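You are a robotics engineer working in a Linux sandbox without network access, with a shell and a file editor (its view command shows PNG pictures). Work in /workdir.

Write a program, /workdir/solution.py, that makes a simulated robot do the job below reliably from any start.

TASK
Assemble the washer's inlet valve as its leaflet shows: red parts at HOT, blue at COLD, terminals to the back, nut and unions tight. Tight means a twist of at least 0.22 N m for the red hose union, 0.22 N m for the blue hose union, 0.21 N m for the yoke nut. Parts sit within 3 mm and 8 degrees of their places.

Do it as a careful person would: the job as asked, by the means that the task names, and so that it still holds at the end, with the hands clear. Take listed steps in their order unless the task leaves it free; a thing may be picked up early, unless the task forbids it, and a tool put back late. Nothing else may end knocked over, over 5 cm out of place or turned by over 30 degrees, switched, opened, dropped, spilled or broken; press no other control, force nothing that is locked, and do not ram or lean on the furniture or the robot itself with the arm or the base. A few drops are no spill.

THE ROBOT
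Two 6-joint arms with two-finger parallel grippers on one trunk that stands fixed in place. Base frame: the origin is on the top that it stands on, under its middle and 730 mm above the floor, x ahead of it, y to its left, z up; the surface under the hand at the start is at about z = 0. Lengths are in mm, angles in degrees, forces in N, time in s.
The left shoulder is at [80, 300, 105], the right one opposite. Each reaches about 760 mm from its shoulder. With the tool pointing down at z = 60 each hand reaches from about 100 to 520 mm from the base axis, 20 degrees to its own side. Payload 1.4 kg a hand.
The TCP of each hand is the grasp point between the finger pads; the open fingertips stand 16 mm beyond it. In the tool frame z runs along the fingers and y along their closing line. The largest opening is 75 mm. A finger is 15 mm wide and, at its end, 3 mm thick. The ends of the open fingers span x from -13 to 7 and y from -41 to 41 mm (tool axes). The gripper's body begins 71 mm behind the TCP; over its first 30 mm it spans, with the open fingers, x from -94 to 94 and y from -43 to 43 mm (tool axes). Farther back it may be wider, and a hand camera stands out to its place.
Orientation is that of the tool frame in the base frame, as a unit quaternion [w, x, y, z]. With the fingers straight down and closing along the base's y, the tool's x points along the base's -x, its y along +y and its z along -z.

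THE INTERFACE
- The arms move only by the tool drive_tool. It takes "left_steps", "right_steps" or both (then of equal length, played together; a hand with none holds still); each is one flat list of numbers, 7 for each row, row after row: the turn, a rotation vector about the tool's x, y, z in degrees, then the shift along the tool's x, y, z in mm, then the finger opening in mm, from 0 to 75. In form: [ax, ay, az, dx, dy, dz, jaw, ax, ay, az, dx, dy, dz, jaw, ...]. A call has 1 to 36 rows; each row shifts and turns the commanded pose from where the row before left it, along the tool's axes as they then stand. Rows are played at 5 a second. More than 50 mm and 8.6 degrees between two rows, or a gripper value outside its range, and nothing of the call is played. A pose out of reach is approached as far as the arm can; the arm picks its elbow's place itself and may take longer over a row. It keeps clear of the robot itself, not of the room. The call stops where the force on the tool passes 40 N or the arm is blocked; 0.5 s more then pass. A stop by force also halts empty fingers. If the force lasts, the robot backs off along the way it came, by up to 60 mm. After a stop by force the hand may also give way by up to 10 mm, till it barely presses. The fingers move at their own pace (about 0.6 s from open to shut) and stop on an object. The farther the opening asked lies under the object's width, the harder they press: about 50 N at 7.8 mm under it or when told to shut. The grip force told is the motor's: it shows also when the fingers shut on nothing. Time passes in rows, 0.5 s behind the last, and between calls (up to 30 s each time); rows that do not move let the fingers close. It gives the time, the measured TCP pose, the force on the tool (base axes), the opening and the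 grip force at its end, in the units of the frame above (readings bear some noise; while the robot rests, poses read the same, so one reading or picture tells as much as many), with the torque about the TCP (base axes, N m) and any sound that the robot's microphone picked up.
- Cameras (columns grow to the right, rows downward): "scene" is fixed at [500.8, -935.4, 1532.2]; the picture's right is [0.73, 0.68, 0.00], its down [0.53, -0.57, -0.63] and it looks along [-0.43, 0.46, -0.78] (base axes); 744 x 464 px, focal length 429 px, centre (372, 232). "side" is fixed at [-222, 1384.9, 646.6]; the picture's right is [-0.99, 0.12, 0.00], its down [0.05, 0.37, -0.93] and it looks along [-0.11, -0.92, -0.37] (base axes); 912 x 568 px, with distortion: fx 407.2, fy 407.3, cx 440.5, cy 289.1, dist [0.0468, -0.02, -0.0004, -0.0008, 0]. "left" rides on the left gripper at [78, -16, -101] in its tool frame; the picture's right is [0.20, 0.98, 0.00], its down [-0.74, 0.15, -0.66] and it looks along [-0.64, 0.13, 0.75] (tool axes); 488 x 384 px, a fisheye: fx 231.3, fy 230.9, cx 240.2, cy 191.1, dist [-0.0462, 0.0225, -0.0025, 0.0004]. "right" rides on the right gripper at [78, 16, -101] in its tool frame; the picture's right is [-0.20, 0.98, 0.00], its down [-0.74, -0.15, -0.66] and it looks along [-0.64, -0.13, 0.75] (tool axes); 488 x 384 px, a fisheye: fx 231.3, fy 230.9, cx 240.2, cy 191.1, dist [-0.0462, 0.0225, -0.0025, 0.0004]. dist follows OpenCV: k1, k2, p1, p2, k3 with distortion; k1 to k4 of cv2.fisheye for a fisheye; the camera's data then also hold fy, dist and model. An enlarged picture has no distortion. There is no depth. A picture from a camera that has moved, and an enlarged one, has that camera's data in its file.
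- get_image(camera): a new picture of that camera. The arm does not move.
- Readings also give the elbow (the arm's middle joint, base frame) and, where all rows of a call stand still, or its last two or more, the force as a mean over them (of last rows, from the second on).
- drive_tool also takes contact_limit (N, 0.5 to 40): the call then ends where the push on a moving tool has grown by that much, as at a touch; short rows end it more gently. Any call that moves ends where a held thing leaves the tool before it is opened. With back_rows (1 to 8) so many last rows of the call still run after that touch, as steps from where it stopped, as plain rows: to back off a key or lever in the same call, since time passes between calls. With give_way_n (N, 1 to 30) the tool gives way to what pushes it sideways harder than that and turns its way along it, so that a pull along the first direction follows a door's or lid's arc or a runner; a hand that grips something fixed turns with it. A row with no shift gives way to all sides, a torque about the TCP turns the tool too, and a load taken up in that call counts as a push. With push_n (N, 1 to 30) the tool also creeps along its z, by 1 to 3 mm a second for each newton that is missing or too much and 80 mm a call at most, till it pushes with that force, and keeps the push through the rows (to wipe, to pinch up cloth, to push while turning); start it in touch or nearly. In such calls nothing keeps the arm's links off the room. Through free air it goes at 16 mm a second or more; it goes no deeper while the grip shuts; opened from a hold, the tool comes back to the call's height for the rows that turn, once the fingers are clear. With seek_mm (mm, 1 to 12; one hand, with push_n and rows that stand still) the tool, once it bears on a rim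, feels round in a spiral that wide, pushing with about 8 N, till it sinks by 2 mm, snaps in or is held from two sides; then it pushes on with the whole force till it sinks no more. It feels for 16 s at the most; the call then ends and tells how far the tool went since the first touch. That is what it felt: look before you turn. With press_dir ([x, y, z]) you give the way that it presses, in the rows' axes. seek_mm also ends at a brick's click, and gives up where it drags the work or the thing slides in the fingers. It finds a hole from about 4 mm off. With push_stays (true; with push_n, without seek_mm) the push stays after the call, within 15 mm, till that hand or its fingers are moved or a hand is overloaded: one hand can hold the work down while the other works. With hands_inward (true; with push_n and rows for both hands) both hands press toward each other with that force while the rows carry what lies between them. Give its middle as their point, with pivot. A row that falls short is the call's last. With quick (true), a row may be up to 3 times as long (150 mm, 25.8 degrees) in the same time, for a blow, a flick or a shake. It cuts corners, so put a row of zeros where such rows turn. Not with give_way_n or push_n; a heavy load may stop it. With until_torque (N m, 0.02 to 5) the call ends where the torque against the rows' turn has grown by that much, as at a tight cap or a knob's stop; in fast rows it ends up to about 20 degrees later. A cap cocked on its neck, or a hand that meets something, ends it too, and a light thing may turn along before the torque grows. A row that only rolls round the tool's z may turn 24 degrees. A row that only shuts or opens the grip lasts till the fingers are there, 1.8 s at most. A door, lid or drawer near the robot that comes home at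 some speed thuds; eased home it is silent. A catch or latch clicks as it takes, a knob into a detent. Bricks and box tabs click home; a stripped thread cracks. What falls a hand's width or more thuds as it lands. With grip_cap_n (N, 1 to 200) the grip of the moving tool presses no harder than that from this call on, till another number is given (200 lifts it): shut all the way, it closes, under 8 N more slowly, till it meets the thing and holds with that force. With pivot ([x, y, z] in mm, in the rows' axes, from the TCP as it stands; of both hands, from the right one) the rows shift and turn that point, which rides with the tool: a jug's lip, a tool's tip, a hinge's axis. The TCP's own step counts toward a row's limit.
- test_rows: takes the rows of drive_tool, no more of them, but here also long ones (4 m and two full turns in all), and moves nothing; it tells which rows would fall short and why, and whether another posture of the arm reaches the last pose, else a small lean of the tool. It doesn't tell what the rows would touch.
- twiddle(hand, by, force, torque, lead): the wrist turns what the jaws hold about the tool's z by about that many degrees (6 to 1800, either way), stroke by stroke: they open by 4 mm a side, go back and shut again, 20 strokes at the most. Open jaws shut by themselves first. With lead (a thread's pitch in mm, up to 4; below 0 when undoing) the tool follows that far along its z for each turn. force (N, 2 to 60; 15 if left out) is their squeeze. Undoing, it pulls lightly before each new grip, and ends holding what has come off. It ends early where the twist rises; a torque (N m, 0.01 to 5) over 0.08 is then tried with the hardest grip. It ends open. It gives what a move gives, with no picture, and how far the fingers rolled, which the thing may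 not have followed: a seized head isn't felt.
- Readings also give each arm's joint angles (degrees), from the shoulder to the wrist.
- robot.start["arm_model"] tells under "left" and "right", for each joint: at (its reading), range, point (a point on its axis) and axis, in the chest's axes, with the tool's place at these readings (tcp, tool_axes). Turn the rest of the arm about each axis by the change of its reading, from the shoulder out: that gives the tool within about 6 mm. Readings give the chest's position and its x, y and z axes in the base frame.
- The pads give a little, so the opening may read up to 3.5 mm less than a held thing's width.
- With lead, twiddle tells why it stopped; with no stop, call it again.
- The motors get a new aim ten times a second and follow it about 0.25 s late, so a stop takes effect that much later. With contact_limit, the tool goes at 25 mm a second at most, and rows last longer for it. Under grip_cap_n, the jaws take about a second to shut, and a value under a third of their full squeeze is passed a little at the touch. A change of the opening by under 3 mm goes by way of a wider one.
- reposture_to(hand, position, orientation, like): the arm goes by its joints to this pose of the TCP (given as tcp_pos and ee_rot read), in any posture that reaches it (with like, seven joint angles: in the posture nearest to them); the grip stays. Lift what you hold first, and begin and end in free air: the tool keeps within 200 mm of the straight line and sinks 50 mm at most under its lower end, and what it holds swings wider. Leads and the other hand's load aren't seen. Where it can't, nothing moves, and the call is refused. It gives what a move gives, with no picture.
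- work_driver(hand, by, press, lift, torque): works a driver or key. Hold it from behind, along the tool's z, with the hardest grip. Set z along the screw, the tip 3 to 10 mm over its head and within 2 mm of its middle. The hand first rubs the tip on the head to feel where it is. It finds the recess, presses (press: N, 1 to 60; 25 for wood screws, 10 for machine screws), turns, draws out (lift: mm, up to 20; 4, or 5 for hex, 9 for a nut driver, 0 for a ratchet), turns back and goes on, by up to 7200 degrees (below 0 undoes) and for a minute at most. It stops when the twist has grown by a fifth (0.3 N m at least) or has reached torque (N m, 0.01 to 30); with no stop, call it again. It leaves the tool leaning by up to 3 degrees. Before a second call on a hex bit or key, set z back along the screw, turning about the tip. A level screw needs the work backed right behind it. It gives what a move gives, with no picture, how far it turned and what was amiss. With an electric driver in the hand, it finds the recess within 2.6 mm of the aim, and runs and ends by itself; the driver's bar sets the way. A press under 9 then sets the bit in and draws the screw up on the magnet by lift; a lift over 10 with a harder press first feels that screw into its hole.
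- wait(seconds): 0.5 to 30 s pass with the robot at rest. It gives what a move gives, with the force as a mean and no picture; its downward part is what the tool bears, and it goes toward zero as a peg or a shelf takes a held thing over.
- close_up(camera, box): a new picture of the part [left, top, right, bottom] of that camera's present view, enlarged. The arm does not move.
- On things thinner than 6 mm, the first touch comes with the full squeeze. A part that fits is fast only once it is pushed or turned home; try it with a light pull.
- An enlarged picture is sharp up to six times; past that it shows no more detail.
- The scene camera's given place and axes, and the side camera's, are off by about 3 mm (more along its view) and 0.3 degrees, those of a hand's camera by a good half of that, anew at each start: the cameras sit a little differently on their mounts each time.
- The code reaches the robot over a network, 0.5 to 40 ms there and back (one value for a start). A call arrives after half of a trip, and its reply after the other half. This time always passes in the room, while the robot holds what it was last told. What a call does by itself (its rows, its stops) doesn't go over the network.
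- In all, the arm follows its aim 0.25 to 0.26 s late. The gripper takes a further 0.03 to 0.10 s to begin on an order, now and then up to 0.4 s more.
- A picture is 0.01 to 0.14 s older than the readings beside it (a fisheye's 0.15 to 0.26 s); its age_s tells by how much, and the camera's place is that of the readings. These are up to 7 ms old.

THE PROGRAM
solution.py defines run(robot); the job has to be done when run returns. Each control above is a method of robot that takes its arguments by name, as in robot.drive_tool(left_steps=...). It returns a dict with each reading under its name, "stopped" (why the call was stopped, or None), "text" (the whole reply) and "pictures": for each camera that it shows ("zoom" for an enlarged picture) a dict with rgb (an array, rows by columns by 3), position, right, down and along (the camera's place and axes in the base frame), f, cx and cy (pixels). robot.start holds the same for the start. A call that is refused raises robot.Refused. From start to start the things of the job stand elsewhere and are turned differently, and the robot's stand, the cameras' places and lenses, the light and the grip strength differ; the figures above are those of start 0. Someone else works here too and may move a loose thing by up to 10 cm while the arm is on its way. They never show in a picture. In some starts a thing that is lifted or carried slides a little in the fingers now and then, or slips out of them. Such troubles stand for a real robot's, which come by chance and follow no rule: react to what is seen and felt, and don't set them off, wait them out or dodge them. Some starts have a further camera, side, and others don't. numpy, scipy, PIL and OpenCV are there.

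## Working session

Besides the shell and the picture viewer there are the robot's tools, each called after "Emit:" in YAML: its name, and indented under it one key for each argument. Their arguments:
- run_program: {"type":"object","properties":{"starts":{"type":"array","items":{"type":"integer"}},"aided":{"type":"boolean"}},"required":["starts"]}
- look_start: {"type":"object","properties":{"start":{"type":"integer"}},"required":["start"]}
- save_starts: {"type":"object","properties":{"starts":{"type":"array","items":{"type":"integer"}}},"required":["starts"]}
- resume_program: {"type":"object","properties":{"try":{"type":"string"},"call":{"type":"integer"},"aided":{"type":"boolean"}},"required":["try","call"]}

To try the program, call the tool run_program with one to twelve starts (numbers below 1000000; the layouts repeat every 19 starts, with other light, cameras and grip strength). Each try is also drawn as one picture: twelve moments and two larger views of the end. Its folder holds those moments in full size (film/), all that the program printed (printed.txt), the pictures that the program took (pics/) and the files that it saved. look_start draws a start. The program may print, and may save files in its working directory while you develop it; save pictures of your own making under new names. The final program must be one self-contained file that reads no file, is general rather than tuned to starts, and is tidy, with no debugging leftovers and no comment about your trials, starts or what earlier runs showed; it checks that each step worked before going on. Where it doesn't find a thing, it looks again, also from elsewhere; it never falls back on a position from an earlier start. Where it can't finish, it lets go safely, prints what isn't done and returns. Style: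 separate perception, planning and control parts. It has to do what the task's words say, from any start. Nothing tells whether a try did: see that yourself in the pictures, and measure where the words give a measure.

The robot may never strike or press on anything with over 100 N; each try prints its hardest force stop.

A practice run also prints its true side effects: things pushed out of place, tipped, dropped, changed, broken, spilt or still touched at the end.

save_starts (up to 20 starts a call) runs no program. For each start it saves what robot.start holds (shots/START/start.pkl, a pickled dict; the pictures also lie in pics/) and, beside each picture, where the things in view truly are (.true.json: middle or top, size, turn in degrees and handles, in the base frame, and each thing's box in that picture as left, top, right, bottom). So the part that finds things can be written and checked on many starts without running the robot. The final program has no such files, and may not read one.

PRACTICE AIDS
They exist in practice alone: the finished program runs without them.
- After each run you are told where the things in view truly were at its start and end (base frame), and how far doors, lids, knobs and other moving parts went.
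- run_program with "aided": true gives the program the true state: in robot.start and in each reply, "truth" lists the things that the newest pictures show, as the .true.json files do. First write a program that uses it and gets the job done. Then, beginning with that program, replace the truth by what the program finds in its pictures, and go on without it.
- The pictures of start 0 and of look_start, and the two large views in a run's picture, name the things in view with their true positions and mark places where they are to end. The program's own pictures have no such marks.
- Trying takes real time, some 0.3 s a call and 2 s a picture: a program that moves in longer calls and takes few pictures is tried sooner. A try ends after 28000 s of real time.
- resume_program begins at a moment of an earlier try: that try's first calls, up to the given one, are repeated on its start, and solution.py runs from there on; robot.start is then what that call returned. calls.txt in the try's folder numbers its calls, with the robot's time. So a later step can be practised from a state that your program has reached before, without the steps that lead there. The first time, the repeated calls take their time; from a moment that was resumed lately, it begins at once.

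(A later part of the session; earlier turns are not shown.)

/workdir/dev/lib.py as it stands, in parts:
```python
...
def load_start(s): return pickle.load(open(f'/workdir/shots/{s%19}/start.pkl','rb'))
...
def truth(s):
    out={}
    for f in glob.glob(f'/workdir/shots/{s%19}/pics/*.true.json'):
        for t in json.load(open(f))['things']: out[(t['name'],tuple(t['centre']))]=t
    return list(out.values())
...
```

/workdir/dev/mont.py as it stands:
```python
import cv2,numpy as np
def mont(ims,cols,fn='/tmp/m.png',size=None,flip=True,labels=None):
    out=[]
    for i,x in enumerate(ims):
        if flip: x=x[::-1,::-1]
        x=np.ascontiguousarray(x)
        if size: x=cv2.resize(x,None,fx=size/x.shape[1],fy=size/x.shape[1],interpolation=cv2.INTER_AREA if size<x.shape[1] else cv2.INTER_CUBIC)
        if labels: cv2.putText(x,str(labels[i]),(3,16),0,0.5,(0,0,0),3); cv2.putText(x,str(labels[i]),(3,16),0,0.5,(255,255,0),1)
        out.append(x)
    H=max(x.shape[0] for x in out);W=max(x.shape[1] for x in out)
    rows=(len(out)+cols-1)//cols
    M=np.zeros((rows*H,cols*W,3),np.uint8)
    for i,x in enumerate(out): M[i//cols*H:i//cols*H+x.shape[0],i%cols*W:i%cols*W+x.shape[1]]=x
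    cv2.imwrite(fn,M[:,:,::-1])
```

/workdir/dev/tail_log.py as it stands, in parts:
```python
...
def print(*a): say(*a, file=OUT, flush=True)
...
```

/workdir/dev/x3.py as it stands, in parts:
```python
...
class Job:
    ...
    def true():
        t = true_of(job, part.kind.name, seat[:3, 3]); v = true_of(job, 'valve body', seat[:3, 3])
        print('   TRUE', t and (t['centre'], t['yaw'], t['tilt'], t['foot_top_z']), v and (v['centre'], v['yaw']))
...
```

```bash
cd /workdir && cat src/j_arm.py src/k_scout.py
```

```text
# =============================================================================
# Control: one arm with its gripper and camera
# =============================================================================

class Trouble(Exception):
    """Something did not come off."""


class Arm:
    """Its tool poses are true ones: read poses set right by the calibration and by a local correction."""

    def __init__(self, robot, name, calibration):
        self.robot, self.name, self.side, self.calibration = robot, name, SIDES[name], calibration
        self.reading, self.jaw, self.correction = robot.start, WIDE_OPEN, np.eye(4)
        self.load, self.load_pose, self.load_width = None, None, 0.0
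        self.first_picture = robot.start['pictures'][name]
        self.lens = Lens.of(self.first_picture)
        self.mount = camera_mount(self.first_picture, self.read_pose, self.opening)

    def read(self, what):
        return np.asarray(self.reading[f'{self.name}_{what}'], float)

    @property
    def read_pose(self):
        return pose(self.read('tcp_pos'), Rotation.from_quat(np.roll(self.read('ee_rot'), -1)).as_matrix())

    @property
    def q(self):
        return joints(self.side, self.read_pose)

    @property
    def tool(self):
        return self.tool_at(self.q)

    @property
    def opening(self):
        return float(self.read('gripper_width'))

    def twist_about(self, axis):
        """The torque on the tool about an upright axis, in N m."""
        lever = (self.tool - axis)[:3, 3] / 1000
        return (self.read('ft_torque') + np.cross(lever, self.read('contact_force')))[2]

    def tool_at(self, q):
        return self.correction @ self.calibration.tool(self.side, q)

    def readings_for(self, tool):
        return self.calibration.readings(self.side, inverse(self.correction) @ tool)

    def load_cloud(self):
        """Points on the part in the hand, in the tool frame."""
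        return np.zeros((0, 3)) if self.load is None else apply(self.load_pose, self.load.kind.cloud)

    def hand(self):
        return [(fingers(self.opening, margin=0.5), self.tool), (PALM, self.tool)]

    def body(self):
        return self.hand() + [(CAMERAS[self.side], self.tool), (links(self.side, self.q), np.eye(4))]

    def sees(self, tools, points, opening):
        """For each tool pose, which points are well inside the picture and clear of the fingers."""
        view = View.whole(self.first_picture, self.mount, [(fingers(opening, margin=2), np.eye(4)), (PALM, np.eye(4))])
        view.valid = cv2.erode(view.valid, np.ones((25, 25)), borderValue=0)
        return view.shows(apply(inverse(tools), points).reshape(-1, 3)).reshape(len(tools), -1)

    def close_up(self, point, width):
        """An enlarged view that spans about this many mm around a point. A box too near the rim isn't enlarged."""
        camera = self.tool @ self.mount
        local = apply(inverse(camera), point)
        half = np.clip(self.lens.f[0] * np.arctan(width / 2 / norm(local)), 41, 150)
        aside = self.lens.project(local) - self.lens.centre
        middle = self.lens.centre + unit(aside) * min(norm(aside), 265 - 1.2 * half)
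        middle = np.clip(middle, half, np.array(self.first_picture['rgb'].shape[1::-1]) - half)
        for _ in range(6):
            reply = self.robot.close_up(camera=self.name, box=[int(v) for v in (*(middle - half), *(middle + half))])
            if reply['pictures']['zoom']['f'] > 0.65 * self.lens.f[0]:
                break
            middle, half = middle + 0.1 * (self.lens.centre - middle), 0.95 * half
        return View.enlarged(reply['pictures']['zoom'], camera, self.hand(), self.lens.rays(middle), 1.22 * half / self.lens.f[0])

    def play(self, path, **options):
        """Plays one row for each set of joint readings in the path. Only a move that feels its way may be stopped."""
        poses = forward(self.side, np.vstack([self.q, path]))
        steps = inverse(poses[:-1]) @ poses[1:]
        rows = np.c_[rotation_vector(steps[:, :3, :3]), steps[:, :3, 3], np.full(len(steps), self.jaw)].round(4)
        for first in range(0, len(rows), 36):
            steps = {f'{self.name}_steps': rows[first:first + 36].ravel().tolist()}
            self.reading = self.robot.drive_tool(**steps, **options)
            if self.load:
                self.load.pose = self.tool @ self.load_pose
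                if self.opening < self.load_width - 6:
                    self.load = None
                    raise Trouble('it slipped out of the fingers')
            if self.reading['stopped']:
                if options.keys() & {'contact_limit', 'until_torque', 'push_n'}:
                    return
                raise Trouble(self.reading['stopped'])

    def rows_along(self, way, stride, sweep=8.0):
        """Joint readings along way(shares), no more than stride mm and sweep degrees apart."""
        poses = forward(self.side, way(np.linspace(0, 1, 33)))
        steps = difference(poses[1:], poses[:-1])
        count = int(32 * max(norm(steps[:, :3]).max() / stride, norm(steps[:, 3:]).max() / sweep)) + 1
        return way(np.linspace(0, 1, count + 1)[1:])

    def travel(self, stops):
        path, here = [], self.q
        for stop in stops:
            if norm(stop - here) > 0.1:
                path += [*self.rows_along(lambda shares: here + np.outer(shares, stop - here), 45), stop]
                here = stop
        self.play(path or [here])

    def follow(self, tools_at, stride, sweep=8.0, rest=1, **options):
        """Moves the tool along the poses tools_at(shares), and rests for some rows."""
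        path = self.rows_along(lambda shares: self.readings_for(tools_at(shares)), stride, sweep)
        if joint_room(path).min() < min(joint_room(self.q), 0) - 0.5:
            raise Trouble('a move is out of reach')
        self.play([*path] + [path[-1]] * rest, **options)

    def line(self, goal, stride=20, **options):
        """Moves the tool straight to a pose."""
        start = self.tool
        step = difference(goal, start)
        self.follow(lambda shares: nudged(start, np.outer(shares, step)), stride, **options)

    def swivel(self, axis, degrees, lift=0.0, **options):
        """Turns the tool about an upright axis; the lift comes early on."""
        start = inverse(axis) @ self.tool
        self.follow(lambda shares: raised(axis @ spin(degrees * shares) @ start, lift * np.minimum(5 * shares, 1)), 20, **options)

    def settle(self, goal, within, tries=4, **options):
        """Repeats a short move until the readings show the tool close to a pose."""
        for _ in range(tries):
            off = difference(goal, self.tool)
            if norm(off[:3] * [1, 1, 0.6]) < within and norm(off[3:]) < 1.2:
                return
            self.line(goal, **options)

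    def pushing(self, force):
        """The options that make a move press straight down."""
        lower = inverse(self.read_pose) @ forward(self.side, self.readings_for(raised(self.tool, -10)))
        return {'push_n': force, 'press_dir': unit(lower[:3, 3]).tolist()}

    def press(self, force, **options):
        self.play([self.q] * 5, **self.pushing(force), **options)

    def wriggle(self, step, twist, force):
        """Makes a small step for nudged() while pressing down, and twists the load to and fro so that it slides."""
        shares, axis = np.linspace(0, 1, 17)[1:], pose(self.load.pose[:3, 3])
        twists = axis @ spin(twist * sin(720 * shares)) @ inverse(axis)
        path = self.readings_for(twists @ nudged(self.tool, np.outer(np.minimum(1.3 * shares, 1), step)))
        self.play([*path, path[-1]], **self.pushing(force))

    def rise(self, height):
        """Draws the tool up between its finger pads' planes, as far as the arm reaches."""
        start = self.tool
        path = self.rows_along(lambda shares: within_limits(self.readings_for(backed_off(start, height * shares[:, None]))), 15)
        path = np.vstack([self.q, path])
        top = np.argmax(self.tool_at(path)[:, 2, 3])
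        self.play([*path[1:top + 1], path[top]])

    def squeeze(self, force):
        self.jaw = 0.0
        self.play([self.q] * 2, grip_cap_n=force)

    def take(self, part, load_pose):
        self.load, self.load_pose, self.load_width = part, load_pose, self.opening

    def let_go(self, opening):
        self.jaw, self.load = min(opening, WIDE_OPEN), None
        self.play([self.q], grip_cap_n=200)


class Station:
    """The two arms at the bench, and their moves through free space."""

    PARKED = np.array([25.0, -20, 105, 70, 0, 0])

    def __init__(self, robot):
        self.calibration, self.bench, self.watcher = Calibration(), None, None
        self.arms = [Arm(robot, name, self.calibration) for name in SIDES]

    def other(self, arm):
        return self.arms[arm is self.arms[0]]

    def relief(self, arm):
        """All that an arm and its load have to keep clear of."""
        shapes = self.bench.shapes(without=arm.load) if self.bench else [(STAND, np.eye(4))]
        return Relief(shapes + self.other(arm).body())

    def go(self, arm, tool, opening=None):
        """Takes a hand to a pose, and to another opening if one is given."""
        if self.watcher is arm:
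            self.watcher = None
        goal, opening = arm.readings_for(tool), arm.jaw if opening is None else opening
        above = plan_route(arm, goal, opening, self.relief(arm)) if freedom(arm.side, goal) > -1 else None
        if above is None:
            raise Trouble('there is no clear way')
        stops = [*above, goal]
        if opening != arm.jaw:
            arm.travel([stops.pop(0)])
            arm.jaw = opening
        arm.travel(stops)

    def park(self, arm):
        q = self.PARKED * [arm.side, 1, 1, 1, 1, 1]
        if norm(arm.q - q) > 8:
            self.go(arm, arm.tool_at(q))

    def post(self, arm):
        """Takes an arm to where it watches the other's work at the valve."""
        if self.watcher is not arm:
            arm.correction = np.eye(4)
            tool = watch_post(arm, self.bench.valve, Relief(self.bench.fixtures()))
            if tool is None:
                raise Trouble('there is no place to watch the valve from')
            if norm(difference(tool, arm.tool)) > 10:
                self.go(arm, tool, NARROW)


# =============================================================================
# Control: looking for things and at them
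# =============================================================================

SURE, TRUSTED = 0.35, 0.45


class Scout:
    """Takes the cameras to where they are needed, and keeps the bench up to date with what they see."""

    def __init__(self, station):
        self.station, self.lost, self.valve_astray = station, set(), False

    @property
    def bench(self):
        return self.station.bench

    def get_bearings(self):
        """Finds the valve with each arm, and learns that arm's errors from views in many postures."""
        station, calibration = self.station, self.station.calibration
        for arm in station.arms:
            fit = self.seek_valve(arm)
            calibration.learn(arm.side, arm.q, fit)
            station.bench = Bench(calibration.valve)
            tools = lookouts(arm, calibration.valve[:3, 3], [200, 240, 290], [-70, -35, 0, 35, 70], [0, 12, 25], [-20, 0, 20])
            for tool in varied(arm, tools[usable(arm, tools, station.relief(arm), 18) & (tools[:, 2, 3] > 135)], 7):
                station.go(arm, tool)
                view = arm.close_up(calibration.valve[:3, 3], 230)
                fit = best_fit(VALVE, calibration.valve, [view], doubt(8, 2.5), 0.7, (8, 4, 2, 1, 0.6))
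                if fit.score > 0.5:
                    calibration.learn(arm.side, arm.q, fit)
            station.bench = Bench(calibration.valve)
            station.park(arm)

    def seek_valve(self, arm):
        middle = self.bench.valve[:3, 3] if self.bench else np.array([380.0, 0.0, VALVE_TOP])
        for x, y in ((0, 0), (0, 80), (0, -80), (-60, 40), (-60, -40), (0, 170), (0, -170), (-120, 100), (-120, -100)):
            point = middle + [x, y, 0]
            tools = lookouts(arm, point, [330, 290], [0], [12, 24])
            for tool in tools[usable(arm, tools, self.station.relief(arm))][:1]:
                self.station.go(arm, tool, WIDE_OPEN)
                fit = find_valve(arm.close_up(point, 360), self.bench.assembly() if self.bench else VALVE)
                if fit:
                    return fit
        raise Trouble('the valve is not to be found')

    def find_valve_again(self):
        arm = max(self.station.arms, key=lambda arm: arm.side * self.bench.valve[1, 3])
        self.station.park(self.station.other(arm))
        arm.correction = np.eye(4)
        self.bench.move_valve(self.seek_valve(arm).pose)
        self.valve_astray = False

    def search(self, kinds, near=None):
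        """Looks for missing parts of some kinds: first round a place, then on the board and ever farther off it."""
        points = search_points(self.bench, 180)
        areas = [] if near is None else [points[norm((points - near)[:, :2]) < radius] for radius in (50, 140)]
        for area in [*areas, search_points(self.bench, 80), points]:
            self.survey(area, lambda: not set(kinds) & set(self.bench.missing(TRUSTED)))
            if not set(kinds) & set(self.bench.missing()):
                return

    def survey(self, points, enough):
        """Looks at all the points that can be seen, or till there is enough."""
        station, worth = self.station, np.ones(len(points))
        for arm in sorted(station.arms, key=lambda arm: -arm.side * points[:, 1].sum()):
            other = station.other(arm)
            own = norm(points - arm_base(arm.side)) < norm(points - arm_base(other.side)) + 30
            if worth @ own < 1 or enough():
                continue
            station.park(other)
            arm.correction = np.eye(4)
            for _ in range(10):
                tool, gain = plan_look(arm, points[own], worth[own], station.relief(arm), self.high_things(arm))
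                if gain < 1.2 or enough():
                    break
                station.go(arm, tool, NARROW)
                self.look_round(arm, points, worth, own)

    def high_things(self, arm):
        return self.station.other(arm).body() + [(STAND, np.eye(4)), (self.bench.assembly(), self.bench.valve)]

    def look_round(self, arm, points, worth, own):
        """Examines enlarged views of the points that are in sight, and takes the worth off them."""
        blockers = self.high_things(arm) + [(links(arm.side, arm.q), np.eye(4))]
        camera = arm.tool @ arm.mount
        sighted = in_plain_view(camera[:3, 3], points) & arm.sees(arm.tool[None], points, arm.jaw)[0]
        wanted = sighted & own & View.whole(arm.first_picture, camera, blockers).shows(points) & (worth > 0)
        tried = []
        while wanted.sum() > 1:
            near = norm(points[wanted, None] - points[wanted]) < 110
            middle = points[wanted][near[near.sum(1).argmax()]].mean(0)
            view = arm.close_up(middle, 260)
            self.examine(arm, view, middle, points, self.bench.missing(TRUSTED), tried)
            view = view.behind(blockers)
            seen = sighted & np.all([view.shows(points + [*shift, 0]) for shift in 12 * np.r_[np.eye(2), -np.eye(2)]], 0)
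            worth[wanted & (norm(points - middle) < 110)] *= 0.3
            worth[seen] = 0
            wanted &= ~seen & (norm(points - middle) >= 110)

    def examine(self, arm, view, middle, area, sought, tried):
        """Takes a closer look at each unknown thing that a view shows in an area, and enters the parts among them."""
        bench, arms = self.bench, self.station.other(arm).body() + [(links(arm.side, arm.q), np.eye(4))]
        for point in unexplained(view.behind(arms), middle, bench):
            far = view.eye + (point - view.eye) * view.eye[2] / (view.eye[2] - point[2])
            on_valve = not view.behind([(VALVE, bench.valve)]).shows(far[None])[0]
            kinds = [kind for kind in sought if not on_valve or kind in self.lost and kind in bench.missing()]
            known = [(thing.kind.shape, thing.pose) for thing in bench.things]
            if (not kinds or norm((area - point)[:, :2]).min() > 25 or any(norm(point - other) < 14 for other in tried)
                    or not view.behind(known).shows(far + 6 * np.r_[np.eye(3), -np.eye(3)]).all()
                    or not arm.sees(arm.tool[None], point[None], arm.jaw).all()):
                continue
            tried.append(point)
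            found = recognise(arm.close_up(point, 100).behind(arms), point, kinds, bench, known)
            if found:
                bench.enter(found)

    def confirm(self, arm, part):
        """Finds a part anew from over its place, and any unknown thing beside it."""
        bench, middle = self.bench, part.middle
        view = arm.close_up(middle, 100 + part.kind.shape.radius)
        others = [(thing.kind.shape, thing.pose) for thing in bench.things if thing is not part] + [(VALVE, bench.valve)]
        found = recognise(view, middle, [part.kind], bench, others, part, leeway=40)
        if found is None:
            raise Trouble('it is not where it was')
        part.pose, part.trust = part.kind.respun(found.pose, part.pose), max(part.trust, found.trust)
        self.examine(arm, view, middle, middle + 40 * np.r_[np.eye(3), -np.eye(3)], KINDS, [])

    def find_again(self, part, step):
        """Finds a part after a mishap: over its seat if it was near that, else wherever it has got to."""
        bench, station, place = self.bench, self.station, part.middle
        if norm((place - bench.seat(step)[:3, 3])[:2]) < 25:
            arm = min(station.arms, key=lambda arm: norm(arm.tool[:3, 3] - place))
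            self.look_at_seat(arm, step)
            last = part.pose
            for guess in (bench.seat(step) @ spin(heading((inverse(bench.valve) @ last)[:3, 0])), last):
                part.pose = guess
                if self.measure_at_valve(arm, part, doubt((2, 2, 4), 6), 0.45):
                    return
        bench.forget([thing for thing in bench.things if thing is part or not thing.step and norm(thing.middle - place) < 50])
        self.lost.add(part.kind)
        self.search([part.kind], place)

    def look_at_seat(self, arm, step):
        station, point = self.station, self.bench.seat(step)[:3, 3]
        station.post(station.other(arm))
        tools = lookouts(arm, point, [220, 250], [-70, -35, 0, 35, 70], [0, 12, 25])
        tools = tools[usable(arm, tools, station.relief(arm)) & arm.sees(tools, point[None], WIDE_OPEN)[:, 0]]
        if len(tools):
            station.go(arm, varied(arm, tools, 1)[0], WIDE_OPEN)

    def measure(self, arm, part, covariance):
        """Sets a part's pose right by a close view. Tells whether it was there."""
        view = arm.close_up(part.middle, part.kind.shape.radius * 2.4 + 25).behind(self.bench.shapes(without=part))
        return self.adopt(part, best_fit(part.kind.shape, part.pose, [view], covariance, 0.8), SURE)

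    @staticmethod
    def adopt(part, fit, least):
        if fit.score < least:
            return False
        part.pose = fit.pose
        return True

    def anchored_view(self, arm, part, width):
        """A close view of a part at the valve, after setting the arm right by what it sees of the valve."""
        station, bench = self.station, self.bench
        view = arm.close_up(part.middle, max(width, part.kind.shape.radius * 2.4)).behind(station.other(arm).body())
        around = view.behind([(part.kind.shape, part.pose)])
        fit = Fit(bench.assembly(part), bench.valve, [around], doubt(1.5, 0.3), (3, 1.5, 0.8, 0.5))
        if fit.score < 0.5:
            wider = best_fit(bench.assembly(part), bench.valve, [around], doubt((6, 6, 1.5), (0.3, 0.3, 3)), 1, (3, 1.5, 0.8, 0.5))
            fit = wider if wider.score > max(fit.score + 0.05, SURE) else fit
        if fit.score < 0.28:
            self.valve_astray = True
            raise Trouble('the valve is not where it was')
        off = difference(fit.pose, bench.valve)
        if station.watcher is arm and (norm(off[:2]) > 1.5 or abs(off[5]) > 0.8):
            bench.move_valve(fit.pose)
        correction = bench.valve @ inverse(fit.pose)
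        arm.correction, view.camera = correction @ arm.correction, correction @ view.camera
        return view

    def views_at_valve(self, worker, part):
        """A close view of a part at the valve from each hand."""
        station, watcher = self.station, self.station.other(worker)
        station.post(watcher)
        views = [self.anchored_view(watcher, part, 150), self.anchored_view(worker, part, 110)][::-1]
        station.watcher = watcher
        load = [] if worker.load in (None, part) else [(worker.load.kind.shape, worker.tool @ worker.load_pose)]
        for view in views:
            view.blockers = worker.body() + watcher.body() + load
        return views

    def measure_at_valve(self, worker, part, covariance, least=SURE):
        """Sets a part's pose right by a view from each hand. Tells whether it was there."""
        views = [view.behind([(self.bench.assembly(part), self.bench.valve)]) for view in self.views_at_valve(worker, part)]
        if worker.load is part:
            part.pose = worker.tool @ worker.load_pose
        found = self.adopt(part, best_fit(part.kind.shape, part.pose, views, covariance, 0.7), least)
        if worker.load is part:
            worker.load_pose = inverse(worker.tool) @ part.pose
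        return found
```

```bash
cd /workdir && cat src/l_hands.py src/m_job.py; cat mk.sh build.sh; cat dev/tail_log.py dev/x6.py
```

```text
# =============================================================================
# Control: picking, fitting and screwing
# =============================================================================

TIGHTNESS = 2.0


class Hands:
    """The moves that touch parts. Each raises Trouble unless it is seen or felt to have worked."""

    def __init__(self, station, scout):
        self.station, self.scout = station, scout

    @property
    def bench(self):
        return self.station.bench

    def pick(self, part, transfer, lift):
        """Takes up a part that the hand hovers over."""
        arm, hold, grip = transfer[:3]
        if norm(difference(backed_off(part.pose @ grip, 7), arm.tool)[3:]) > 10:
            self.station.go(arm, hover(arm, part.pose @ grip, self.station.relief(arm)))
            self.scout.confirm(arm, part)
        arm.let_go(roomy_opening(arm, part.pose @ grip, hold.width, Relief(self.bench.shapes(without=part))))
        arm.line(backed_off(part.pose @ grip, 30))
        for _ in range(3):
            arm.line(backed_off(part.pose @ grip, 7), stride=12, rest=3)
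            expected = part.middle
            if not self.scout.measure(arm, part, doubt((2.5, 2.5, 1.5), (0.5, 0.5, 3) if tilt(part.pose) < 3 else 2.5)):
                raise Trouble('it is not where it was')
            if norm(part.middle - expected) < 3:
                break
        arm.line(part.pose @ grip, contact_limit=12)
        if norm(difference(part.pose @ grip, arm.tool)[:3]) > 10:
            raise Trouble('something is in the way of the fingers')
        arm.settle(part.pose @ grip, 0.8, contact_limit=12)
        arm.squeeze(hold.squeeze)
        if not (hold.width - 5 if hold.exact else 6) < arm.opening < hold.width + 3.5:
            raise Trouble('the grip failed')
        slid = difference(inverse(arm.tool) @ part.pose, inverse(grip)) * [1, 0, 1, 0, 1, 0]
        arm.take(part, nudged(inverse(grip), slid))
        arm.rise(lift)
        if hold.exact:
            self.check_load(arm)

    @staticmethod
    def play_in_hand(arm):
        """How a part may have shifted between the finger pads."""
        return doubt((1.5, 0.3, 1.5), (1, 5, 1), arm.tool)

    def check_load(self, arm):
        if not self.scout.measure(arm, arm.load, self.play_in_hand(arm)):
            raise Trouble('it is not in the hand as it should be')
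        arm.load_pose = inverse(arm.tool) @ arm.load.pose

    def set_down(self, arm, tool):
        """Puts the part in the hand on the board, with the tool at about this pose."""
        self.station.go(arm, raised(tool, 8))
        arm.line(raised(tool, -6), stride=3, contact_limit=7)
        arm.press(3)
        if tilt(arm.load.pose) < arm.load.kind.tipping:
            arm.load.pose = upright(arm.load.pose)
        arm.let_go(arm.opening + 12)
        arm.rise(40)

    def free(self, arm):
        """Empties a hand without harm, and takes it up."""
        if arm.load:
            arm.rise(np.clip(160 - arm.tool[2, 3], 0, 45))
            tool = plan_set_down(arm, self.bench, self.station.relief(arm))
            if tool is None:
                raise Trouble('there is no place to put it down')
            self.station.park(self.station.other(arm))
            self.set_down(arm, tool)
        elif arm.tool[2, 3] < 140:
            arm.let_go(max(arm.jaw, arm.opening + 10))
            arm.rise(40)

    def bring(self, step, transfer):
        self.station.go(transfer.arm, raised(transfer.goal @ inverse(transfer.arm.load_pose), step.entry + 10))

    def aim(self, arm, step, height):
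        """The tool pose that has the part in the hand on its way in at some height, turned no more than it has to be."""
        place, period = self.bench.way_in(step, height), step.kind.period
        spun = heading((inverse(place) @ upright(arm.load.pose))[:3, 0])
        return place @ spin(spun if period < 90 else spun - wrap(spun, period)) @ inverse(arm.load_pose)

    def gauge(self, arm, step):
        """Looks at the part in the hand, and tells its height over its seat."""
        if not self.scout.measure_at_valve(arm, arm.load, self.play_in_hand(arm) + doubt(1, 1)):
            raise Trouble('it is not in the hand as it should be')
        return self.bench.height_over_seat(arm.load, step)

    def lower(self, step, transfer, ledge):
        """Lines the part in the hand up over a ledge on its way in, and lowers it till it bears on something."""
        arm = transfer.arm
        for gap in (6, 4, 2.2, 0.8):
            goal = self.aim(arm, step, ledge + gap)
            arm.line(goal)
            if gap < 6 and norm(difference(arm.tool, goal)[:2]) < 0.4:
                break
        arm.line(self.aim(arm, step, step.drop or step.thread - 3), stride=4, contact_limit=min(15, 2 * transfer.hold.squeeze))
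        if not step.drop:
            arm.press(6)

    def feel_in(self, arm, step):
        """Sweeps a part that is caught on a rim to and fro across its place, along a star, till it sinks home."""
        twist = min(9, 250 / step.kind.shape.radius)
        for bearing in heading(arm_base(arm.side) - arm.load.middle) + 144 * np.arange(9):
            height = self.bench.height_over_seat(arm.load, step)
            sunk = height < step.home + 0.5
            target = shifted(self.aim(arm, step, height), (0 if sunk else 3) * np.array([cos(bearing), sin(bearing), 0]))
            arm.wriggle(difference(target, arm.tool) * [1, 1, 0, 1, 1, 1], twist, 2)
            if sunk:
                return

    def insert(self, step, transfer):
        """Brings the part in the hand down onto its seat, or onto its thread."""
        arm, ledge = transfer.arm, step.entry
        for _ in range(4):
            self.gauge(arm, step)
            self.lower(step, transfer, ledge)
            height = self.gauge(arm, step)
            if height >= step.home and not step.drop:
                self.feel_in(arm, step)
                height = self.gauge(arm, step)
            if height < step.home:
                return
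            ledge = min(height, step.entry)
            arm.settle(self.aim(arm, step, ledge + 7), 1.5)
        raise Trouble('it does not go in')

    def withdraw(self, step, transfer):
        arm, top = transfer.arm, self.bench.seat(step)[2, 3] + step.kind.height
        arm.let_go(transfer.hold.width + JAW_PLAY + 3)
        arm.rise(max(top - apply(arm.tool, fingers(arm.jaw).vertices)[:, 2].min(), 0) + 15)

    def screw(self, part, step, transfer):
        """Turns a part down its thread, stroke by stroke, until it is tight."""
        arm, stroke, bench = transfer.arm, transfer.stroke, self.bench
        start = spin(heading((inverse(bench.seat(step)) @ transfer.goal)[:3, 0]))
        height = bench.height_over_seat(part, step)
        for number in range(int((step.thread + 5) / step.pitch * 360 / stroke)):
            if arm.load is None:
                part.pose = raised(bench.seat(step) @ start, height)
                if number % 3 == 1 and self.scout.measure_at_valve(arm, part, doubt((0.5, 0.5, 1.5), (1, 1, 6))):
                    height = bench.height_over_seat(part, step)
                arm.settle(raised(bench.seat(step) @ start, height) @ transfer.grip, 1.0, contact_limit=12)
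                arm.squeeze(transfer.hold.squeeze)
                arm.take(part, inverse(transfer.grip))
            if self.turn_down(arm, step, stroke, height < 1 + step.pitch * stroke / 360):
                return
            height -= step.pitch * stroke / 360
            arm.let_go(transfer.hold.width + STROKE_PLAY)
            back = difference(bench.seat(step) @ start @ transfer.grip, arm.tool)[5] % 360
            arm.swivel(bench.seat(step), back if back < 270 else back - 360, lift=6, until_torque=0.3)
        raise Trouble('it does not get tight')

    def turn_down(self, arm, step, stroke, gently):
        """One clockwise stroke. Tells whether it made the part tight."""
        seat, start = self.bench.seat(step), arm.tool

        def left():
            return stroke - (20 - difference(arm.tool, start)[5]) % 360 + 20

        for _ in range(8):
            if left() > 4:
                arm.swivel(seat, -left(), sweep=4 if gently else 8, rest=0, until_torque=0.2, **arm.pushing(4))
            for _ in range(12 if left() > 4 else 0):
                arm.swivel(seat, -2.5, rest=2, **arm.pushing(8))
                if arm.twist_about(seat) > step.twist * TIGHTNESS:
                    return True
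                if arm.twist_about(seat) < 0.13 or left() < 4:
                    break
        return False
# =============================================================================
# The job
# =============================================================================

class Job:
    """Works through the leaflet's steps in their order, and gets over mishaps."""

    MOST_MISHAPS = 7

    def __init__(self, robot):
        self.station = Station(robot)
        self.scout = Scout(self.station)
        self.hands = Hands(self.station, self.scout)
        self.part, self.mishaps = None, Counter()

    @property
    def bench(self):
        return self.station.bench

    def do(self):
        self.scout.get_bearings()
        self.scout.survey(search_points(self.bench, 80), lambda: not self.bench.missing(TRUSTED))
        muddled = False
        while step := self.bench.next_step():
            try:
                if muddled:
                    self.recover(step)
                muddled = False
                self.install(step)
            except Trouble as trouble:
                print(f'{step.name}: {trouble}')
                self.mishaps[step], muddled = self.mishaps[step] + 1, True
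                if self.mishaps[step] > self.MOST_MISHAPS:
                    return

    def install(self, step):
        bench, hands = self.bench, self.hands
        part = self.part = self.choose(step)
        if step.thread or not bench.is_seated(part, step):
            if bench.is_seated(part, step, step.thread):
                transfer = self.return_to_thread(part, step)
            else:
                transfer = self.fetch(part, step)
                hands.bring(step, transfer)
                self.check_base(step, transfer.arm)
                hands.insert(step, transfer)
            if step.thread:
                hands.screw(part, step, transfer)
            hands.withdraw(step, transfer)
            part.pose = bench.seat(step) @ spin(heading((inverse(bench.valve) @ part.pose)[:3, 0]))
            if not (self.scout.measure_at_valve(transfer.arm, part, doubt(1.5, 3)) and bench.is_seated(part, step)):
                raise Trouble('it does not sit in its place')
        part.step, self.part = step, None

    def check_base(self, step, arm):
        """Makes sure that the part which this step's part goes onto is still in its place."""
        base = step.onto and self.bench.fitted(step.onto)
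        if base and not (self.scout.measure_at_valve(arm, base, doubt(1, 2)) and self.bench.is_seated(base, step.onto)):
            base.step, self.part = None, base
            raise Trouble(f'the {base.kind.name} under it is out of place')

    def choose(self, step):
        """The loose part to use for a step: one that is at the seat already, else the one most to the seat's side."""
        if not self.bench.candidates(step.kind):
            self.scout.search([step.kind])
        if not self.bench.candidates(step.kind):
            raise Trouble('the part is not to be found')
        seat = self.bench.seat(step)[:3, 3]
        return min(self.bench.candidates(step.kind),
                   key=lambda part: (norm((part.middle - seat)[:2]) > 25, -part.middle[1] * step.seat[1, 3]))

    def plan(self, part, step, favourite=None):
        transfer = TransferPlanner(self.station.arms, self.bench, part, step, self.mishaps[step], favourite).best()
        if transfer is None:
            raise Trouble('there is no way to take it')
        return transfer

    def hover_over(self, part, transfer):
        """Gets the other arm out of the way, and takes the planned one over a part."""
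        arm, other = transfer.arm, self.station.other(transfer.arm)
        if transfer.final and (part.middle - self.bench.valve[:3, 3])[1] * other.side < 60:
            self.station.post(other)
        else:
            self.station.park(other)
        arm.correction = np.eye(4)
        self.station.go(arm, hover(arm, part.pose @ transfer.grip, self.station.relief(arm)), WIDE_OPEN)

    def fetch(self, part, step):
        """Gets a part into a hand in a grip that can seat it, by way of the board if need be."""
        for _ in range(6):
            first = self.plan(part, step)
            self.hover_over(part, first)
            seen = part.pose
            self.scout.confirm(first.arm, part)
            transfer = self.plan(part, step, first.arm)
            if (transfer.arm, transfer.final) != (first.arm, first.final) or np.abs(difference(part.pose, seen)).max() > 12:
                continue
            at_valve = norm((part.middle - self.bench.seat(step)[:3, 3])[:2]) < 25
            self.hands.pick(part, transfer, step.entry + 10 if at_valve else 25)
            if transfer.final:
                return transfer
            self.station.park(self.station.other(transfer.arm))
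            self.hands.set_down(transfer.arm, transfer.goal @ inverse(transfer.arm.load_pose))
        raise Trouble('it cannot be brought into the right grip')

    def return_to_thread(self, part, step):
        part.pose = upright(part.pose)
        transfer = self.plan(part, step)
        part.pose = raised(transfer.goal, difference(part.pose, transfer.goal)[2])
        self.hover_over(part, transfer)
        self.scout.views_at_valve(transfer.arm, part)
        transfer.arm.let_go(transfer.hold.width + STROKE_PLAY)
        transfer.arm.settle(backed_off(part.pose @ transfer.grip, 25), 2)
        return transfer

    def recover(self, step):
        """Frees the hands, and finds out where the part in work is now."""
        for arm in self.station.arms:
            if arm.load and self.bench.is_seated(arm.load, step, step.thread):
                arm.let_go(arm.opening + JAW_PLAY)
            self.hands.free(arm)
        if self.scout.valve_astray:
            self.scout.find_valve_again()
        if self.part in self.bench.things:
            self.scout.find_again(self.part, step)

    def finish(self):
        """Leaves the hands empty and clear, and tells what is not done."""
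        for arm in self.station.arms:
            try:
                self.hands.free(arm)
                self.station.park(arm)
            except Trouble as trouble:
                print(f'{arm.name} arm: {trouble}')
        undone = [step.name for step in STEPS if not (self.bench and self.bench.fitted(step))]
        print('Not done: ' + ', '.join(undone) if undone else 'The valve is assembled.')


def run(robot):
    job = Job(robot)
    try:
        job.do()
    except (Trouble, robot.Refused) as trouble:
        print(f'Stopped: {trouble}')
    job.finish()
#!/bin/bash
# mk.sh TAIL 'todo' [snapshot file]
cd /workdir; python3 - "$@" <<'P' > /tmp/conf.py
import sys,base64,zlib,pickle
print('TODO =',sys.argv[2])
if len(sys.argv)>3:
    b=open(sys.argv[3],'rb').read();print('SNAP =',repr(base64.b64encode(zlib.compress(b))));print('call',pickle.loads(b)['call'],file=sys.stderr)
P
./build.sh dev/tail_log.py $1 /tmp/conf.py
#!/bin/bash
cd /workdir; cat src/*.py "$@" > solution.py; python3 -c "compile(open('solution.py').read(),'s','exec')"; wc -l solution.py


# ---- development only ----
import pickle, resource, time, traceback
np.set_printoptions(precision=2, suppress=True, linewidth=170)
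LOG, NCALL, CALLS, STACK, T0 = [], [0], [], ['-'], time.time()
say, OUT = print, open('out.txt', 'w')
def print(*a): say(*a, file=OUT, flush=True)
class Spy:
    def __init__(s, robot):
        s.robot, s.start, s.Refused, s.base, s.t = robot, robot.start, robot.Refused, 0, 0
        s.truth = robot.start.get('truth', []); SPY.append(s)
    def __getattr__(s, name):
        def call(**kw):
            NCALL[0] += 1
            s.last = r = getattr(s.robot, name)(**kw)
            if name == 'close_up': ZOOMS[0] += 1
            if 't' in r: s.t = r['t']
            if 'pictures' in r and r['pictures']: s.truth = r.get('truth', [])
            if r.get('stopped'): print('      [%d] stopped:' % (s.base + NCALL[0]), 'touch' if 'as much as was asked' in r['stopped'] else r['stopped'][:110])
            lines = [l for l in r.get('text', '').split('\n') if not l.startswith(('left_', 'right_', 't:', 'chest')) and 'joints allow' not in l and 'stops so far' not in l and l != r.get('stopped')]
            if lines and name not in ('get_image', 'close_up'): print('      [%d]' % (s.base + NCALL[0]), name, ' | '.join(lines)[:300])
            return r
        return call
SPY, STATION, ZOOMS = [], [], [0]
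def info(arm): return f"F {arm.read('contact_force')} M {arm.read('ft_torque')} w {arm.opening} ff {arm.read('finger_force')}"
def wrap_method(cls, name, after=None, before=None, tag=False):
    method = getattr(cls, name)
    def wrapped(self, *a, **k):
        if tag: STACK.append(name)
        try:
            state = before(self, *a, **k) if before else None
            r = method(self, *a, **k)
            if after: after(self, r, state, *a, **k)
            return r
        finally:
            if tag: STACK.pop()
    setattr(cls, name, wrapped)
def _picture(arm, v, _, *a):
    data = dict(list(arm.robot.last['pictures'].values())[0])
    del data['rgb']
    b = STATION[0].bench; o = STATION[0].other(arm)
    LOG.append(dict(zoom=ZOOMS[0] - 1, tag=STACK[-1], data=data, side=arm.side, q=arm.q, opening=arm.opening, mount=arm.mount, tool=arm.tool, call=NCALL[0], t=arm.robot.t,
                    other=(o.q, o.tool, o.opening), valve=b and b.valve, board=b and b.board, truth=arm.robot.last.get('truth'), args=a, fits=[],
                    things=b and [(t.kind.name, t.pose, t.step and STEPS.index(t.step)) for t in b.things]))
    v.index = len(LOG) - 1; LOG[-1]['aimed'] = (inverse(arm.tool @ arm.mount) @ v.camera)[:3, 2], np.arctan(v.lens.centre[0] / v.lens.f[0])
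wrap_method(Arm, 'close_up', _picture)
wrap_method(Station, '__init__', lambda s, *a: STATION.append(s))
def _line(arm, r, _, goal, *a, **k):
    if STACK[-1] in ('insert', 'set_down', 'screw') or k.get('contact_limit'): print('     line', STACK[-1], difference(arm.tool, goal), info(arm))
wrap_method(Arm, 'line', _line)
wrap_method(Arm, 'squeeze', lambda arm, *a: print('     shut', info(arm)))
wrap_method(Arm, 'swivel', lambda arm, r, T, axis, deg, **k: print('     swivel', round(deg, 1), '->', round(difference(arm.tool, T)[5], 1), 'twist', round(arm.twist_about(axis), 2), info(arm), arm.load and difference(arm.load.pose, axis)[:3]), lambda arm, *a, **k: arm.tool)
_best_fit = best_fit
def best_fit(shape, guess, views, *a):
    f = _best_fit(shape, guess, views, *a)
    name = ([k.name for k in KINDS if k.shape is shape] + ['valve'])[0]
    idx = [getattr(v, 'index', -1) for v in views]
    print('    fit', STACK[-1], name, idx, round(f.score, 2), difference(f.pose, guess))
    for v in views:
        if hasattr(v, 'index'): LOG[v.index]['fits'].append((name, f.pose, v.camera, f.score, idx))
    return f
_recognise = recognise
def recognise(view, point, kinds, bench, known, hints=None, leeway=10):
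    t = time.time(); f = _recognise(view, point, kinds, bench, known, hints, leeway); r = f and (f.kind, f.pose); e = LOG[view.index]; e['found'] = r and (r[0].name, r[1]); e['kinds'] = [k.name for k in kinds]; e['hints'] = hints and hints.pose
    if r: e['fits'].append((r[0].name, r[1], view.camera, f.trust, [view.index]))
    print('    recognise', view.index, point.round(), r and (r[0].name, r[1][:3, 3].round(1), round(tilt(r[1])), round(float(e['fits'][-1][3]), 2)), f'{time.time() - t:.1f}s')
    return f
def _anch(self, arm, part, width, f=Scout.anchored_view):
    c, V = arm.correction, self.bench.valve; v = f(self, arm, part, width)
    print('    anchor', arm.name, v.index, difference(arm.correction @ inverse(c) @ V, V), 'VALVE MOVED %s' % difference(self.bench.valve, V) if V is not self.bench.valve else '')
    return v
Scout.anchored_view = _anch
for _n in ('get_bearings', 'survey', 'examine', 'confirm', 'find_again'): wrap_method(Scout, _n, tag=True)
for _n in ('install', 'check_base', 'recover'): wrap_method(Job, _n, tag=True)
for _n in ('pick', 'check_load', 'set_down', 'insert', 'withdraw', 'screw'): wrap_method(Hands, _n, tag=True)
def clock(): return f'call {NCALL[0]} t {SPY[0].t} real {time.time() - T0:.0f} cpu {time.process_time():.0f} pics {len(LOG)} MB {resource.getrusage(0).ru_maxrss // 1000}'
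def dump(**more):
    pickle.dump(dict(log=LOG, **more), open('log.pkl', 'wb'))
def true_state(*names):
    V = STATION[0].bench.valve
    print('    TRUE', [(t['name'], t['centre'], t['yaw'], t['tilt'], t['foot_top_z']) for t in SPY[0].truth if t['name'] in names and norm(np.array(t['centre']) - V[:3, 3]) < 100])
def _head(job, step): print('==', step.name, clock()); dump()
def _foot(job, r, _, step): print('   seated at', difference(job.bench.fitted(step).pose, job.bench.seat(step))); true_state(step.kind.name, 'valve body')
wrap_method(Job, 'install', _foot, _head)
wrap_method(Job, 'plan', lambda job, tr, _, part, *a: print('   plan', tr.arm.name, 'final' if tr.final else 'staging', 'at', part.pose[:3, 3].round(), 'tilt', round(tilt(part.pose)), 'lean', round(180 - tilt(tr.grip)), 'stroke', tr.stroke, tr.arm.readings_for(part.pose @ tr.grip).round(), tr.arm.readings_for(tr.goal @ tr.grip).round()))
wrap_method(Arm, 'press', lambda arm, r, T, f, **k: print('     press', k or '', difference(arm.tool, T)[:3], info(arm)), lambda arm, f, **k: arm.tool)
wrap_method(Hands, 'gauge', lambda h, r, _, arm, step: print('    gauge', round(r, 1), difference(arm.load.pose, h.bench.way_in(step, r))[:2], round(tilt(arm.load.pose), 1)))
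wrap_method(Arm, 'wriggle', lambda arm, r, T, *a: print('     wriggle', a[0], difference(arm.tool, T)[:3], info(arm)), lambda arm, *a: arm.tool)
wrap_method(Scout, 'survey', lambda s, *a: print('   survey done; missing', [k.name for k in s.bench.missing().elements()], len(s.bench.things), clock()))
def _probe(hands, r, _, part, step, tr):
    arm = tr.arm; STACK.append('probe')
    for k in range(TODO.get('probe', 0)):
        arm.swivel(hands.bench.seat(step), -2.5, rest=2, **arm.pushing(8))
        if arm.twist_about(hands.bench.seat(step)) > 1.3: break
    STACK.pop()
wrap_method(Hands, 'screw', _probe)
_run = run
def run(robot):
    if 'steps' in TODO: Bench.next_step = lambda self: next((STEPS[i] for i in TODO['steps'] if not self.fitted(STEPS[i])), None)
    try: _run(Spy(robot))
    except Exception: print(traceback.format_exc())
    print('end', clock()); dump()
```

```bash
cd /workdir && cat dev/lib.py dev/show.py dev/w16.py; ls shots | tr '\n' ' '; ls shots/11 shots/11/pics; python3 -c "
import json
for s in range(19):
    import glob
    f=glob.glob(f'shots/{s}/pics/*scene*.true.json')[0]
    d=json.load(open(f))
    d=d if isinstance(d,list) else d.get('things',d)
    L=[t for t in d if 'leaf' in t['name']]; V=[t for t in d if t['name']=='valve body']; B=[t for t in d if 'board' in t['name'] or 'mat' in t['name']]
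    print(s,[(t['centre'],t['yaw'],t['size']) for t in L],[(t['centre'],t['yaw']) for t in V],[(t['name'],t['centre'],t['yaw']) for t in B])
"
```

```text
import sys,pickle,os,time,glob,json
for f in sorted(glob.glob('/workdir/src/*.py')): exec(compile(open(f).read(),f,'exec'))
from mont import *
np.set_printoptions(precision=2,suppress=True,linewidth=170)
def load_start(s): return pickle.load(open(f'/workdir/shots/{s%19}/start.pkl','rb'))
class FakeRobot:
    def __init__(s,n): s.start=load_start(n)
def overlay(view,items,scale=1,col=(0,255,0)):
    im=cv2.resize(view.rgb,None,fx=scale,fy=scale,interpolation=cv2.INTER_CUBIC)
    for shape,T in items:
        for u in view.outline(shape,T,3/scale/view.scale(T[:3,3]))[1]:
            x,y=np.round((u+.5)*scale-.5).astype(int); im[y,x]=col
    return im
def truth(s):
    out={}
    for f in glob.glob(f'/workdir/shots/{s%19}/pics/*.true.json'):
        for t in json.load(open(f))['things']: out[(t['name'],tuple(t['centre']))]=t
    return list(out.values())
def load_log(name):
    d=(glob.glob(f'/workdir/runs/{name}')+glob.glob(f'/workdir/runs/{name}*'))[0];D=pickle.load(open(d+'/log.pkl','rb'))
    F=sorted(glob.glob(d+'/pics/*_zoom.png'),key=lambda f:int(os.path.basename(f).split('_')[0]))
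    for i,e in enumerate(D['log']): e['file']=F[e.get('zoom',i)]
    return D
def view_of(e,tool=None):
    d=dict(e['data']);d['rgb']=cv2.imdecode(d['rgb'],1) if 'rgb' in d else np.ascontiguousarray(cv2.imread(e['file'])[...,::-1])
    tool=e['tool'] if tool is None else tool
    if 'aimed' not in e:
        L=Lens([231.,231.],[240.,191.],[-0.0462,0.0225,-0.0025,0.0004]);point,width=e['args'];local=apply(inverse(e['tool']@e['mount']),point)
        half=np.clip(L.f[0]*np.arctan(width/2/norm(local)),41,150);aside=L.project(local)-L.centre
        middle=np.clip(L.centre+unit(aside)*min(norm(aside),265-1.2*half),half,np.array([488,384])-half);e['aimed']=L.rays(middle),1.22*half/231
    return View.enlarged(d,tool@e['mount'],[(fingers(e['opening'],0.5),tool),(PALM,tool)],*e['aimed'])
def recalibrate(D):
    class F: pass
    cal=Calibration();S=D['sightings'];cal.sightings=list(S[:-1]);cal.valve=D['valve']
    side,q,seen,w=S[-1];f=F();f.pose=cal.tool(side,q)@seen;f.information=w.T@w*4
    cal.learn(side,q,f);return cal
def ortho(views,V,z,xs,ys,res=1.0):
    X,Y=np.meshgrid(np.arange(*xs,res),np.arange(*ys,res),indexing='ij')
    P=apply(V,np.stack([X.ravel(),Y.ravel(),0*X.ravel()],1));P[:,2]=z
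    best=np.zeros(len(P));out=np.zeros((len(P),3),np.uint8)
    for v in views:
        ok=v.shows(P);d=v.eye-P;q=ok*v.lens.f[0]/norm(d)*unit(d)[:,2]**4
        uv=np.float32(v.project(P)).reshape(*X.shape,2);im=cv2.remap(v.rgb,uv[...,0],uv[...,1],cv2.INTER_LINEAR).reshape(-1,3)
        m=q>best;out[m]=im[m];best[m]=q[m]
    im=out.reshape(*X.shape,3)[::-1,::-1].copy()
    for x in range(int(np.ceil(xs[0]/50))*50,xs[1],50):
        r=int((xs[1]-x)/res)-1;im[r,::6]=(0,255,0);cv2.putText(im,str(x),(2,r),0,.45,(255,255,0),1)
    for y in range(int(np.ceil(ys[0]/50))*50,ys[1],50):
        c=int((ys[1]-y)/res)-1;im[::6,c]=(0,255,0);cv2.putText(im,str(y),(c,12),0,.45,(255,255,0),1)
    return im
from lib import *
# show.py run/i,j:k run/... [-c cols] [-s size] [-n]
A=sys.argv[1:];opt=lambda f,d:int(A[A.index(f)+1]) if f in A else d
SH={k.name:k.shape for k in KINDS};SH['valve']=VALVE
ims=[];lab=[]
for arg in [a for a in A if 'start' in a]:
    run,_,ids=arg.partition('/');L=load_log(run)['log']
    if not ids:
        print(' '.join(f"{i}:{e['tag']}"+('/'+e['fits'][-1][0].split()[-1][:5] if e.get('fits') else '') for i,e in enumerate(L)));continue
    for a in ids.split(','):
        for i in (range(*map(int,a.split(':'))) if ':' in a else [int(a)]):
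            e=L[i];v=view_of(e)
            im=overlay(v,[(SH[n],v.camera@inverse(cam)@T) for n,T,cam,*_ in e['fits'][-2:] if '-n' not in A])*v.valid[...,None]
            h,w=im.shape[:2];m=min(h,w,560);im=im[(h-m)//2:(h+m)//2,(w-m)//2:(w+m)//2]
            ims.append(im);lab.append(f"{run[-2:]}/{i} {e['tag']} "+' '.join(f'{f[3]:.2f}' for f in e['fits'][-2:]))
if ims: mont(ims,opt('-c',4),size=opt('-s',400),labels=lab)
from feas import *
def from_log(name,i=-1):
    e=load_log(name)['log'][i];b=Bench(e['valve']);b.board=e['board']
    for n,T,s in e['things']:
        t=Thing(KN[n],T,.7);t.step=None if s is None else STEPS[s];b.things.append(t)
    return b
if __name__=='__main__':
  for name,s in (('027_start7',7),('027_start15',15)):
    b=from_log(name,100);st=Station(Kin(s));st.bench=b
    for p in b.things:
        if tilt(p.pose)>8:
            step=[x for x in STEPS if x.kind is p.kind][0]
            print(s,p.kind.name,p.middle.round(),round(tilt(p.pose)),'axis heading',round(heading(p.pose[:3,2])),chain(st,b,p,step))
            if s==7 and 'union' in p.kind.name:
                arm=st.arms[0];rel=Relief(b.shapes(without=p));tools=(p.pose@spin(SPINS)@p.kind.grips[:,None]).reshape(-1,4,4)
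                tools=tools[(180-tilt(tools)<60)&(np.abs(tools[:,2,1])<.5)];q=arm.readings_for(tools);ok=joint_room(q)>2;tools,q=tools[ok],q[ok]
                c=hand_clearance(rel,1,tools,43,-.5);f=freedom(1,q);f2=freedom(1,arm.readings_for(backed_off(tools,40)))
                for i in np.argsort(-np.minimum(f,f2)+100*(c<1))[:12]: print('   ',q[i].round(),round(180-tilt(tools[i])),c[i],f[i].round(1),f2[i].round(1),joint_room(q[i]).round())
def station_at(name,s,i):
    e=load_log(name)['log'][i];k=Kin(s);st=Station(k);st.bench=from_log(name,i)
    for arm in st.arms:
        q,tool,w=(e['q'],e['tool'],e['opening']) if arm.side==e['side'] else e['other']
        T=forward(arm.side,q);k.r[arm.name+'_tcp_pos']=T[:3,3];k.r[arm.name+'_ee_rot']=np.roll(Rotation.from_matrix(T[:3,:3]).as_quat(),1);k.r[arm.name+'_gripper_width']=w
        arm.reading=k.r;arm.jaw=w;arm.correction=tool@inverse(arm.tool)
    return st
0 1 10 11 12 13 14 15 16 17 18 2 3 4 5 6 7 8 9 shots/11:
pics
start.pkl

shots/11/pics:
000_left.json
000_left.png
000_left.true.json
000_right.json
000_right.png
000_right.true.json
000_scene.json
000_scene.png
000_scene.true.json
000_side.json
000_side.png
000_side.true.json
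0 [] [] []
1 [] [([422.0, 120.0, 60.0], -90.0)] []
2 [] [] []
3 [] [] []
4 [] [] []
5 [] [([372.0, 70.0, 60.0], -90.0)] []
6 [] [] []
7 [] [] []
8 [] [([422.0, 20.0, 60.0], -90.0)] []
9 [] [] []
10 [] [([372.0, -30.0, 60.0], -90.0)] []
11 [] [([422.0, 20.0, 60.0], -90.0)] []
12 [] [] []
13 [] [] []
14 [] [] []
15 [] [] []
16 [] [([422.0, 20.0, 60.0], -90.0)] []
17 [] [([422.0, -30.0, 60.0], -90.0)] []
18 [] [] []
```

```bash
cd /workdir/dev && export OMP_NUM_THREADS=1 OPENBLAS_NUM_THREADS=1 && python3 -c "
from lib import *
for s in range(19):
    T=truth(s)
    print(s,[(t['name'],t['centre'],t['yaw'],t['size']) for t in T if 'leaf' in t['name']],[(t['centre'],t['yaw']) for t in T if t['name']=='valve body'])
print(sorted({t['name'] for s in range(19) for t in truth(s)}))
"; grep -n -A14 "leaflet" ../runs/036_start30/*.txt | cut -c1-200 | head -40; ls ../runs/036_start30
```

```text
0 [] []
1 [] [([422.0, 120.0, 60.0], -90.0)]
2 [] []
3 [] []
4 [] []
5 [] [([372.0, 70.0, 60.0], -90.0)]
6 [] []
7 [] []
8 [] [([422.0, 20.0, 60.0], -90.0)]
9 [] []
10 [] [([372.0, -30.0, 60.0], -90.0)]
11 [] [([422.0, 20.0, 60.0], -90.0)]
12 [] []
13 [] []
14 [] []
15 [] []
16 [] [([422.0, 20.0, 60.0], -90.0)]
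17 [] [([422.0, -30.0, 60.0], -90.0)]
18 [] []
['blue coil', 'blue hose union', 'coil yoke', 'diaphragm', 'hose washer', 'plunger', 'plunger guide', 'red coil', 'red hose union', 'strainer', 'valve body', 'yoke nut']
calls.txt
film
film.png
log.pkl
out.txt
pics
printed.txt
solution.py
```

```bash
cd /workdir/dev && rm -f /tmp/m.png && python3 -c "
from lib import *
ims=[];lab=[]
for s in (11,12,0,6):
    st=load_start(s)
    for c in ('scene','left','right'):
        ims.append(st['pictures'][c]['rgb']);lab.append(f'{s} {c}')
mont(ims,3,size=560,labels=lab)
"; cat mont.py
```

```text
import cv2,numpy as np
def mont(ims,cols,fn='/tmp/m.png',size=None,flip=True,labels=None):
    out=[]
    for i,x in enumerate(ims):
        if flip: x=x[::-1,::-1]
        x=np.ascontiguousarray(x)
        if size: x=cv2.resize(x,None,fx=size/x.shape[1],fy=size/x.shape[1],interpolation=cv2.INTER_AREA if size<x.shape[1] else cv2.INTER_CUBIC)
        if labels: cv2.putText(x,str(labels[i]),(3,16),0,0.5,(0,0,0),3); cv2.putText(x,str(labels[i]),(3,16),0,0.5,(255,255,0),1)
        out.append(x)
    H=max(x.shape[0] for x in out);W=max(x.shape[1] for x in out)
    rows=(len(out)+cols-1)//cols
    M=np.zeros((rows*H,cols*W,3),np.uint8)
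    for i,x in enumerate(out): M[i//cols*H:i//cols*H+x.shape[0],i%cols*W:i%cols*W+x.shape[1]]=x
    cv2.imwrite(fn,M[:,:,::-1])
```

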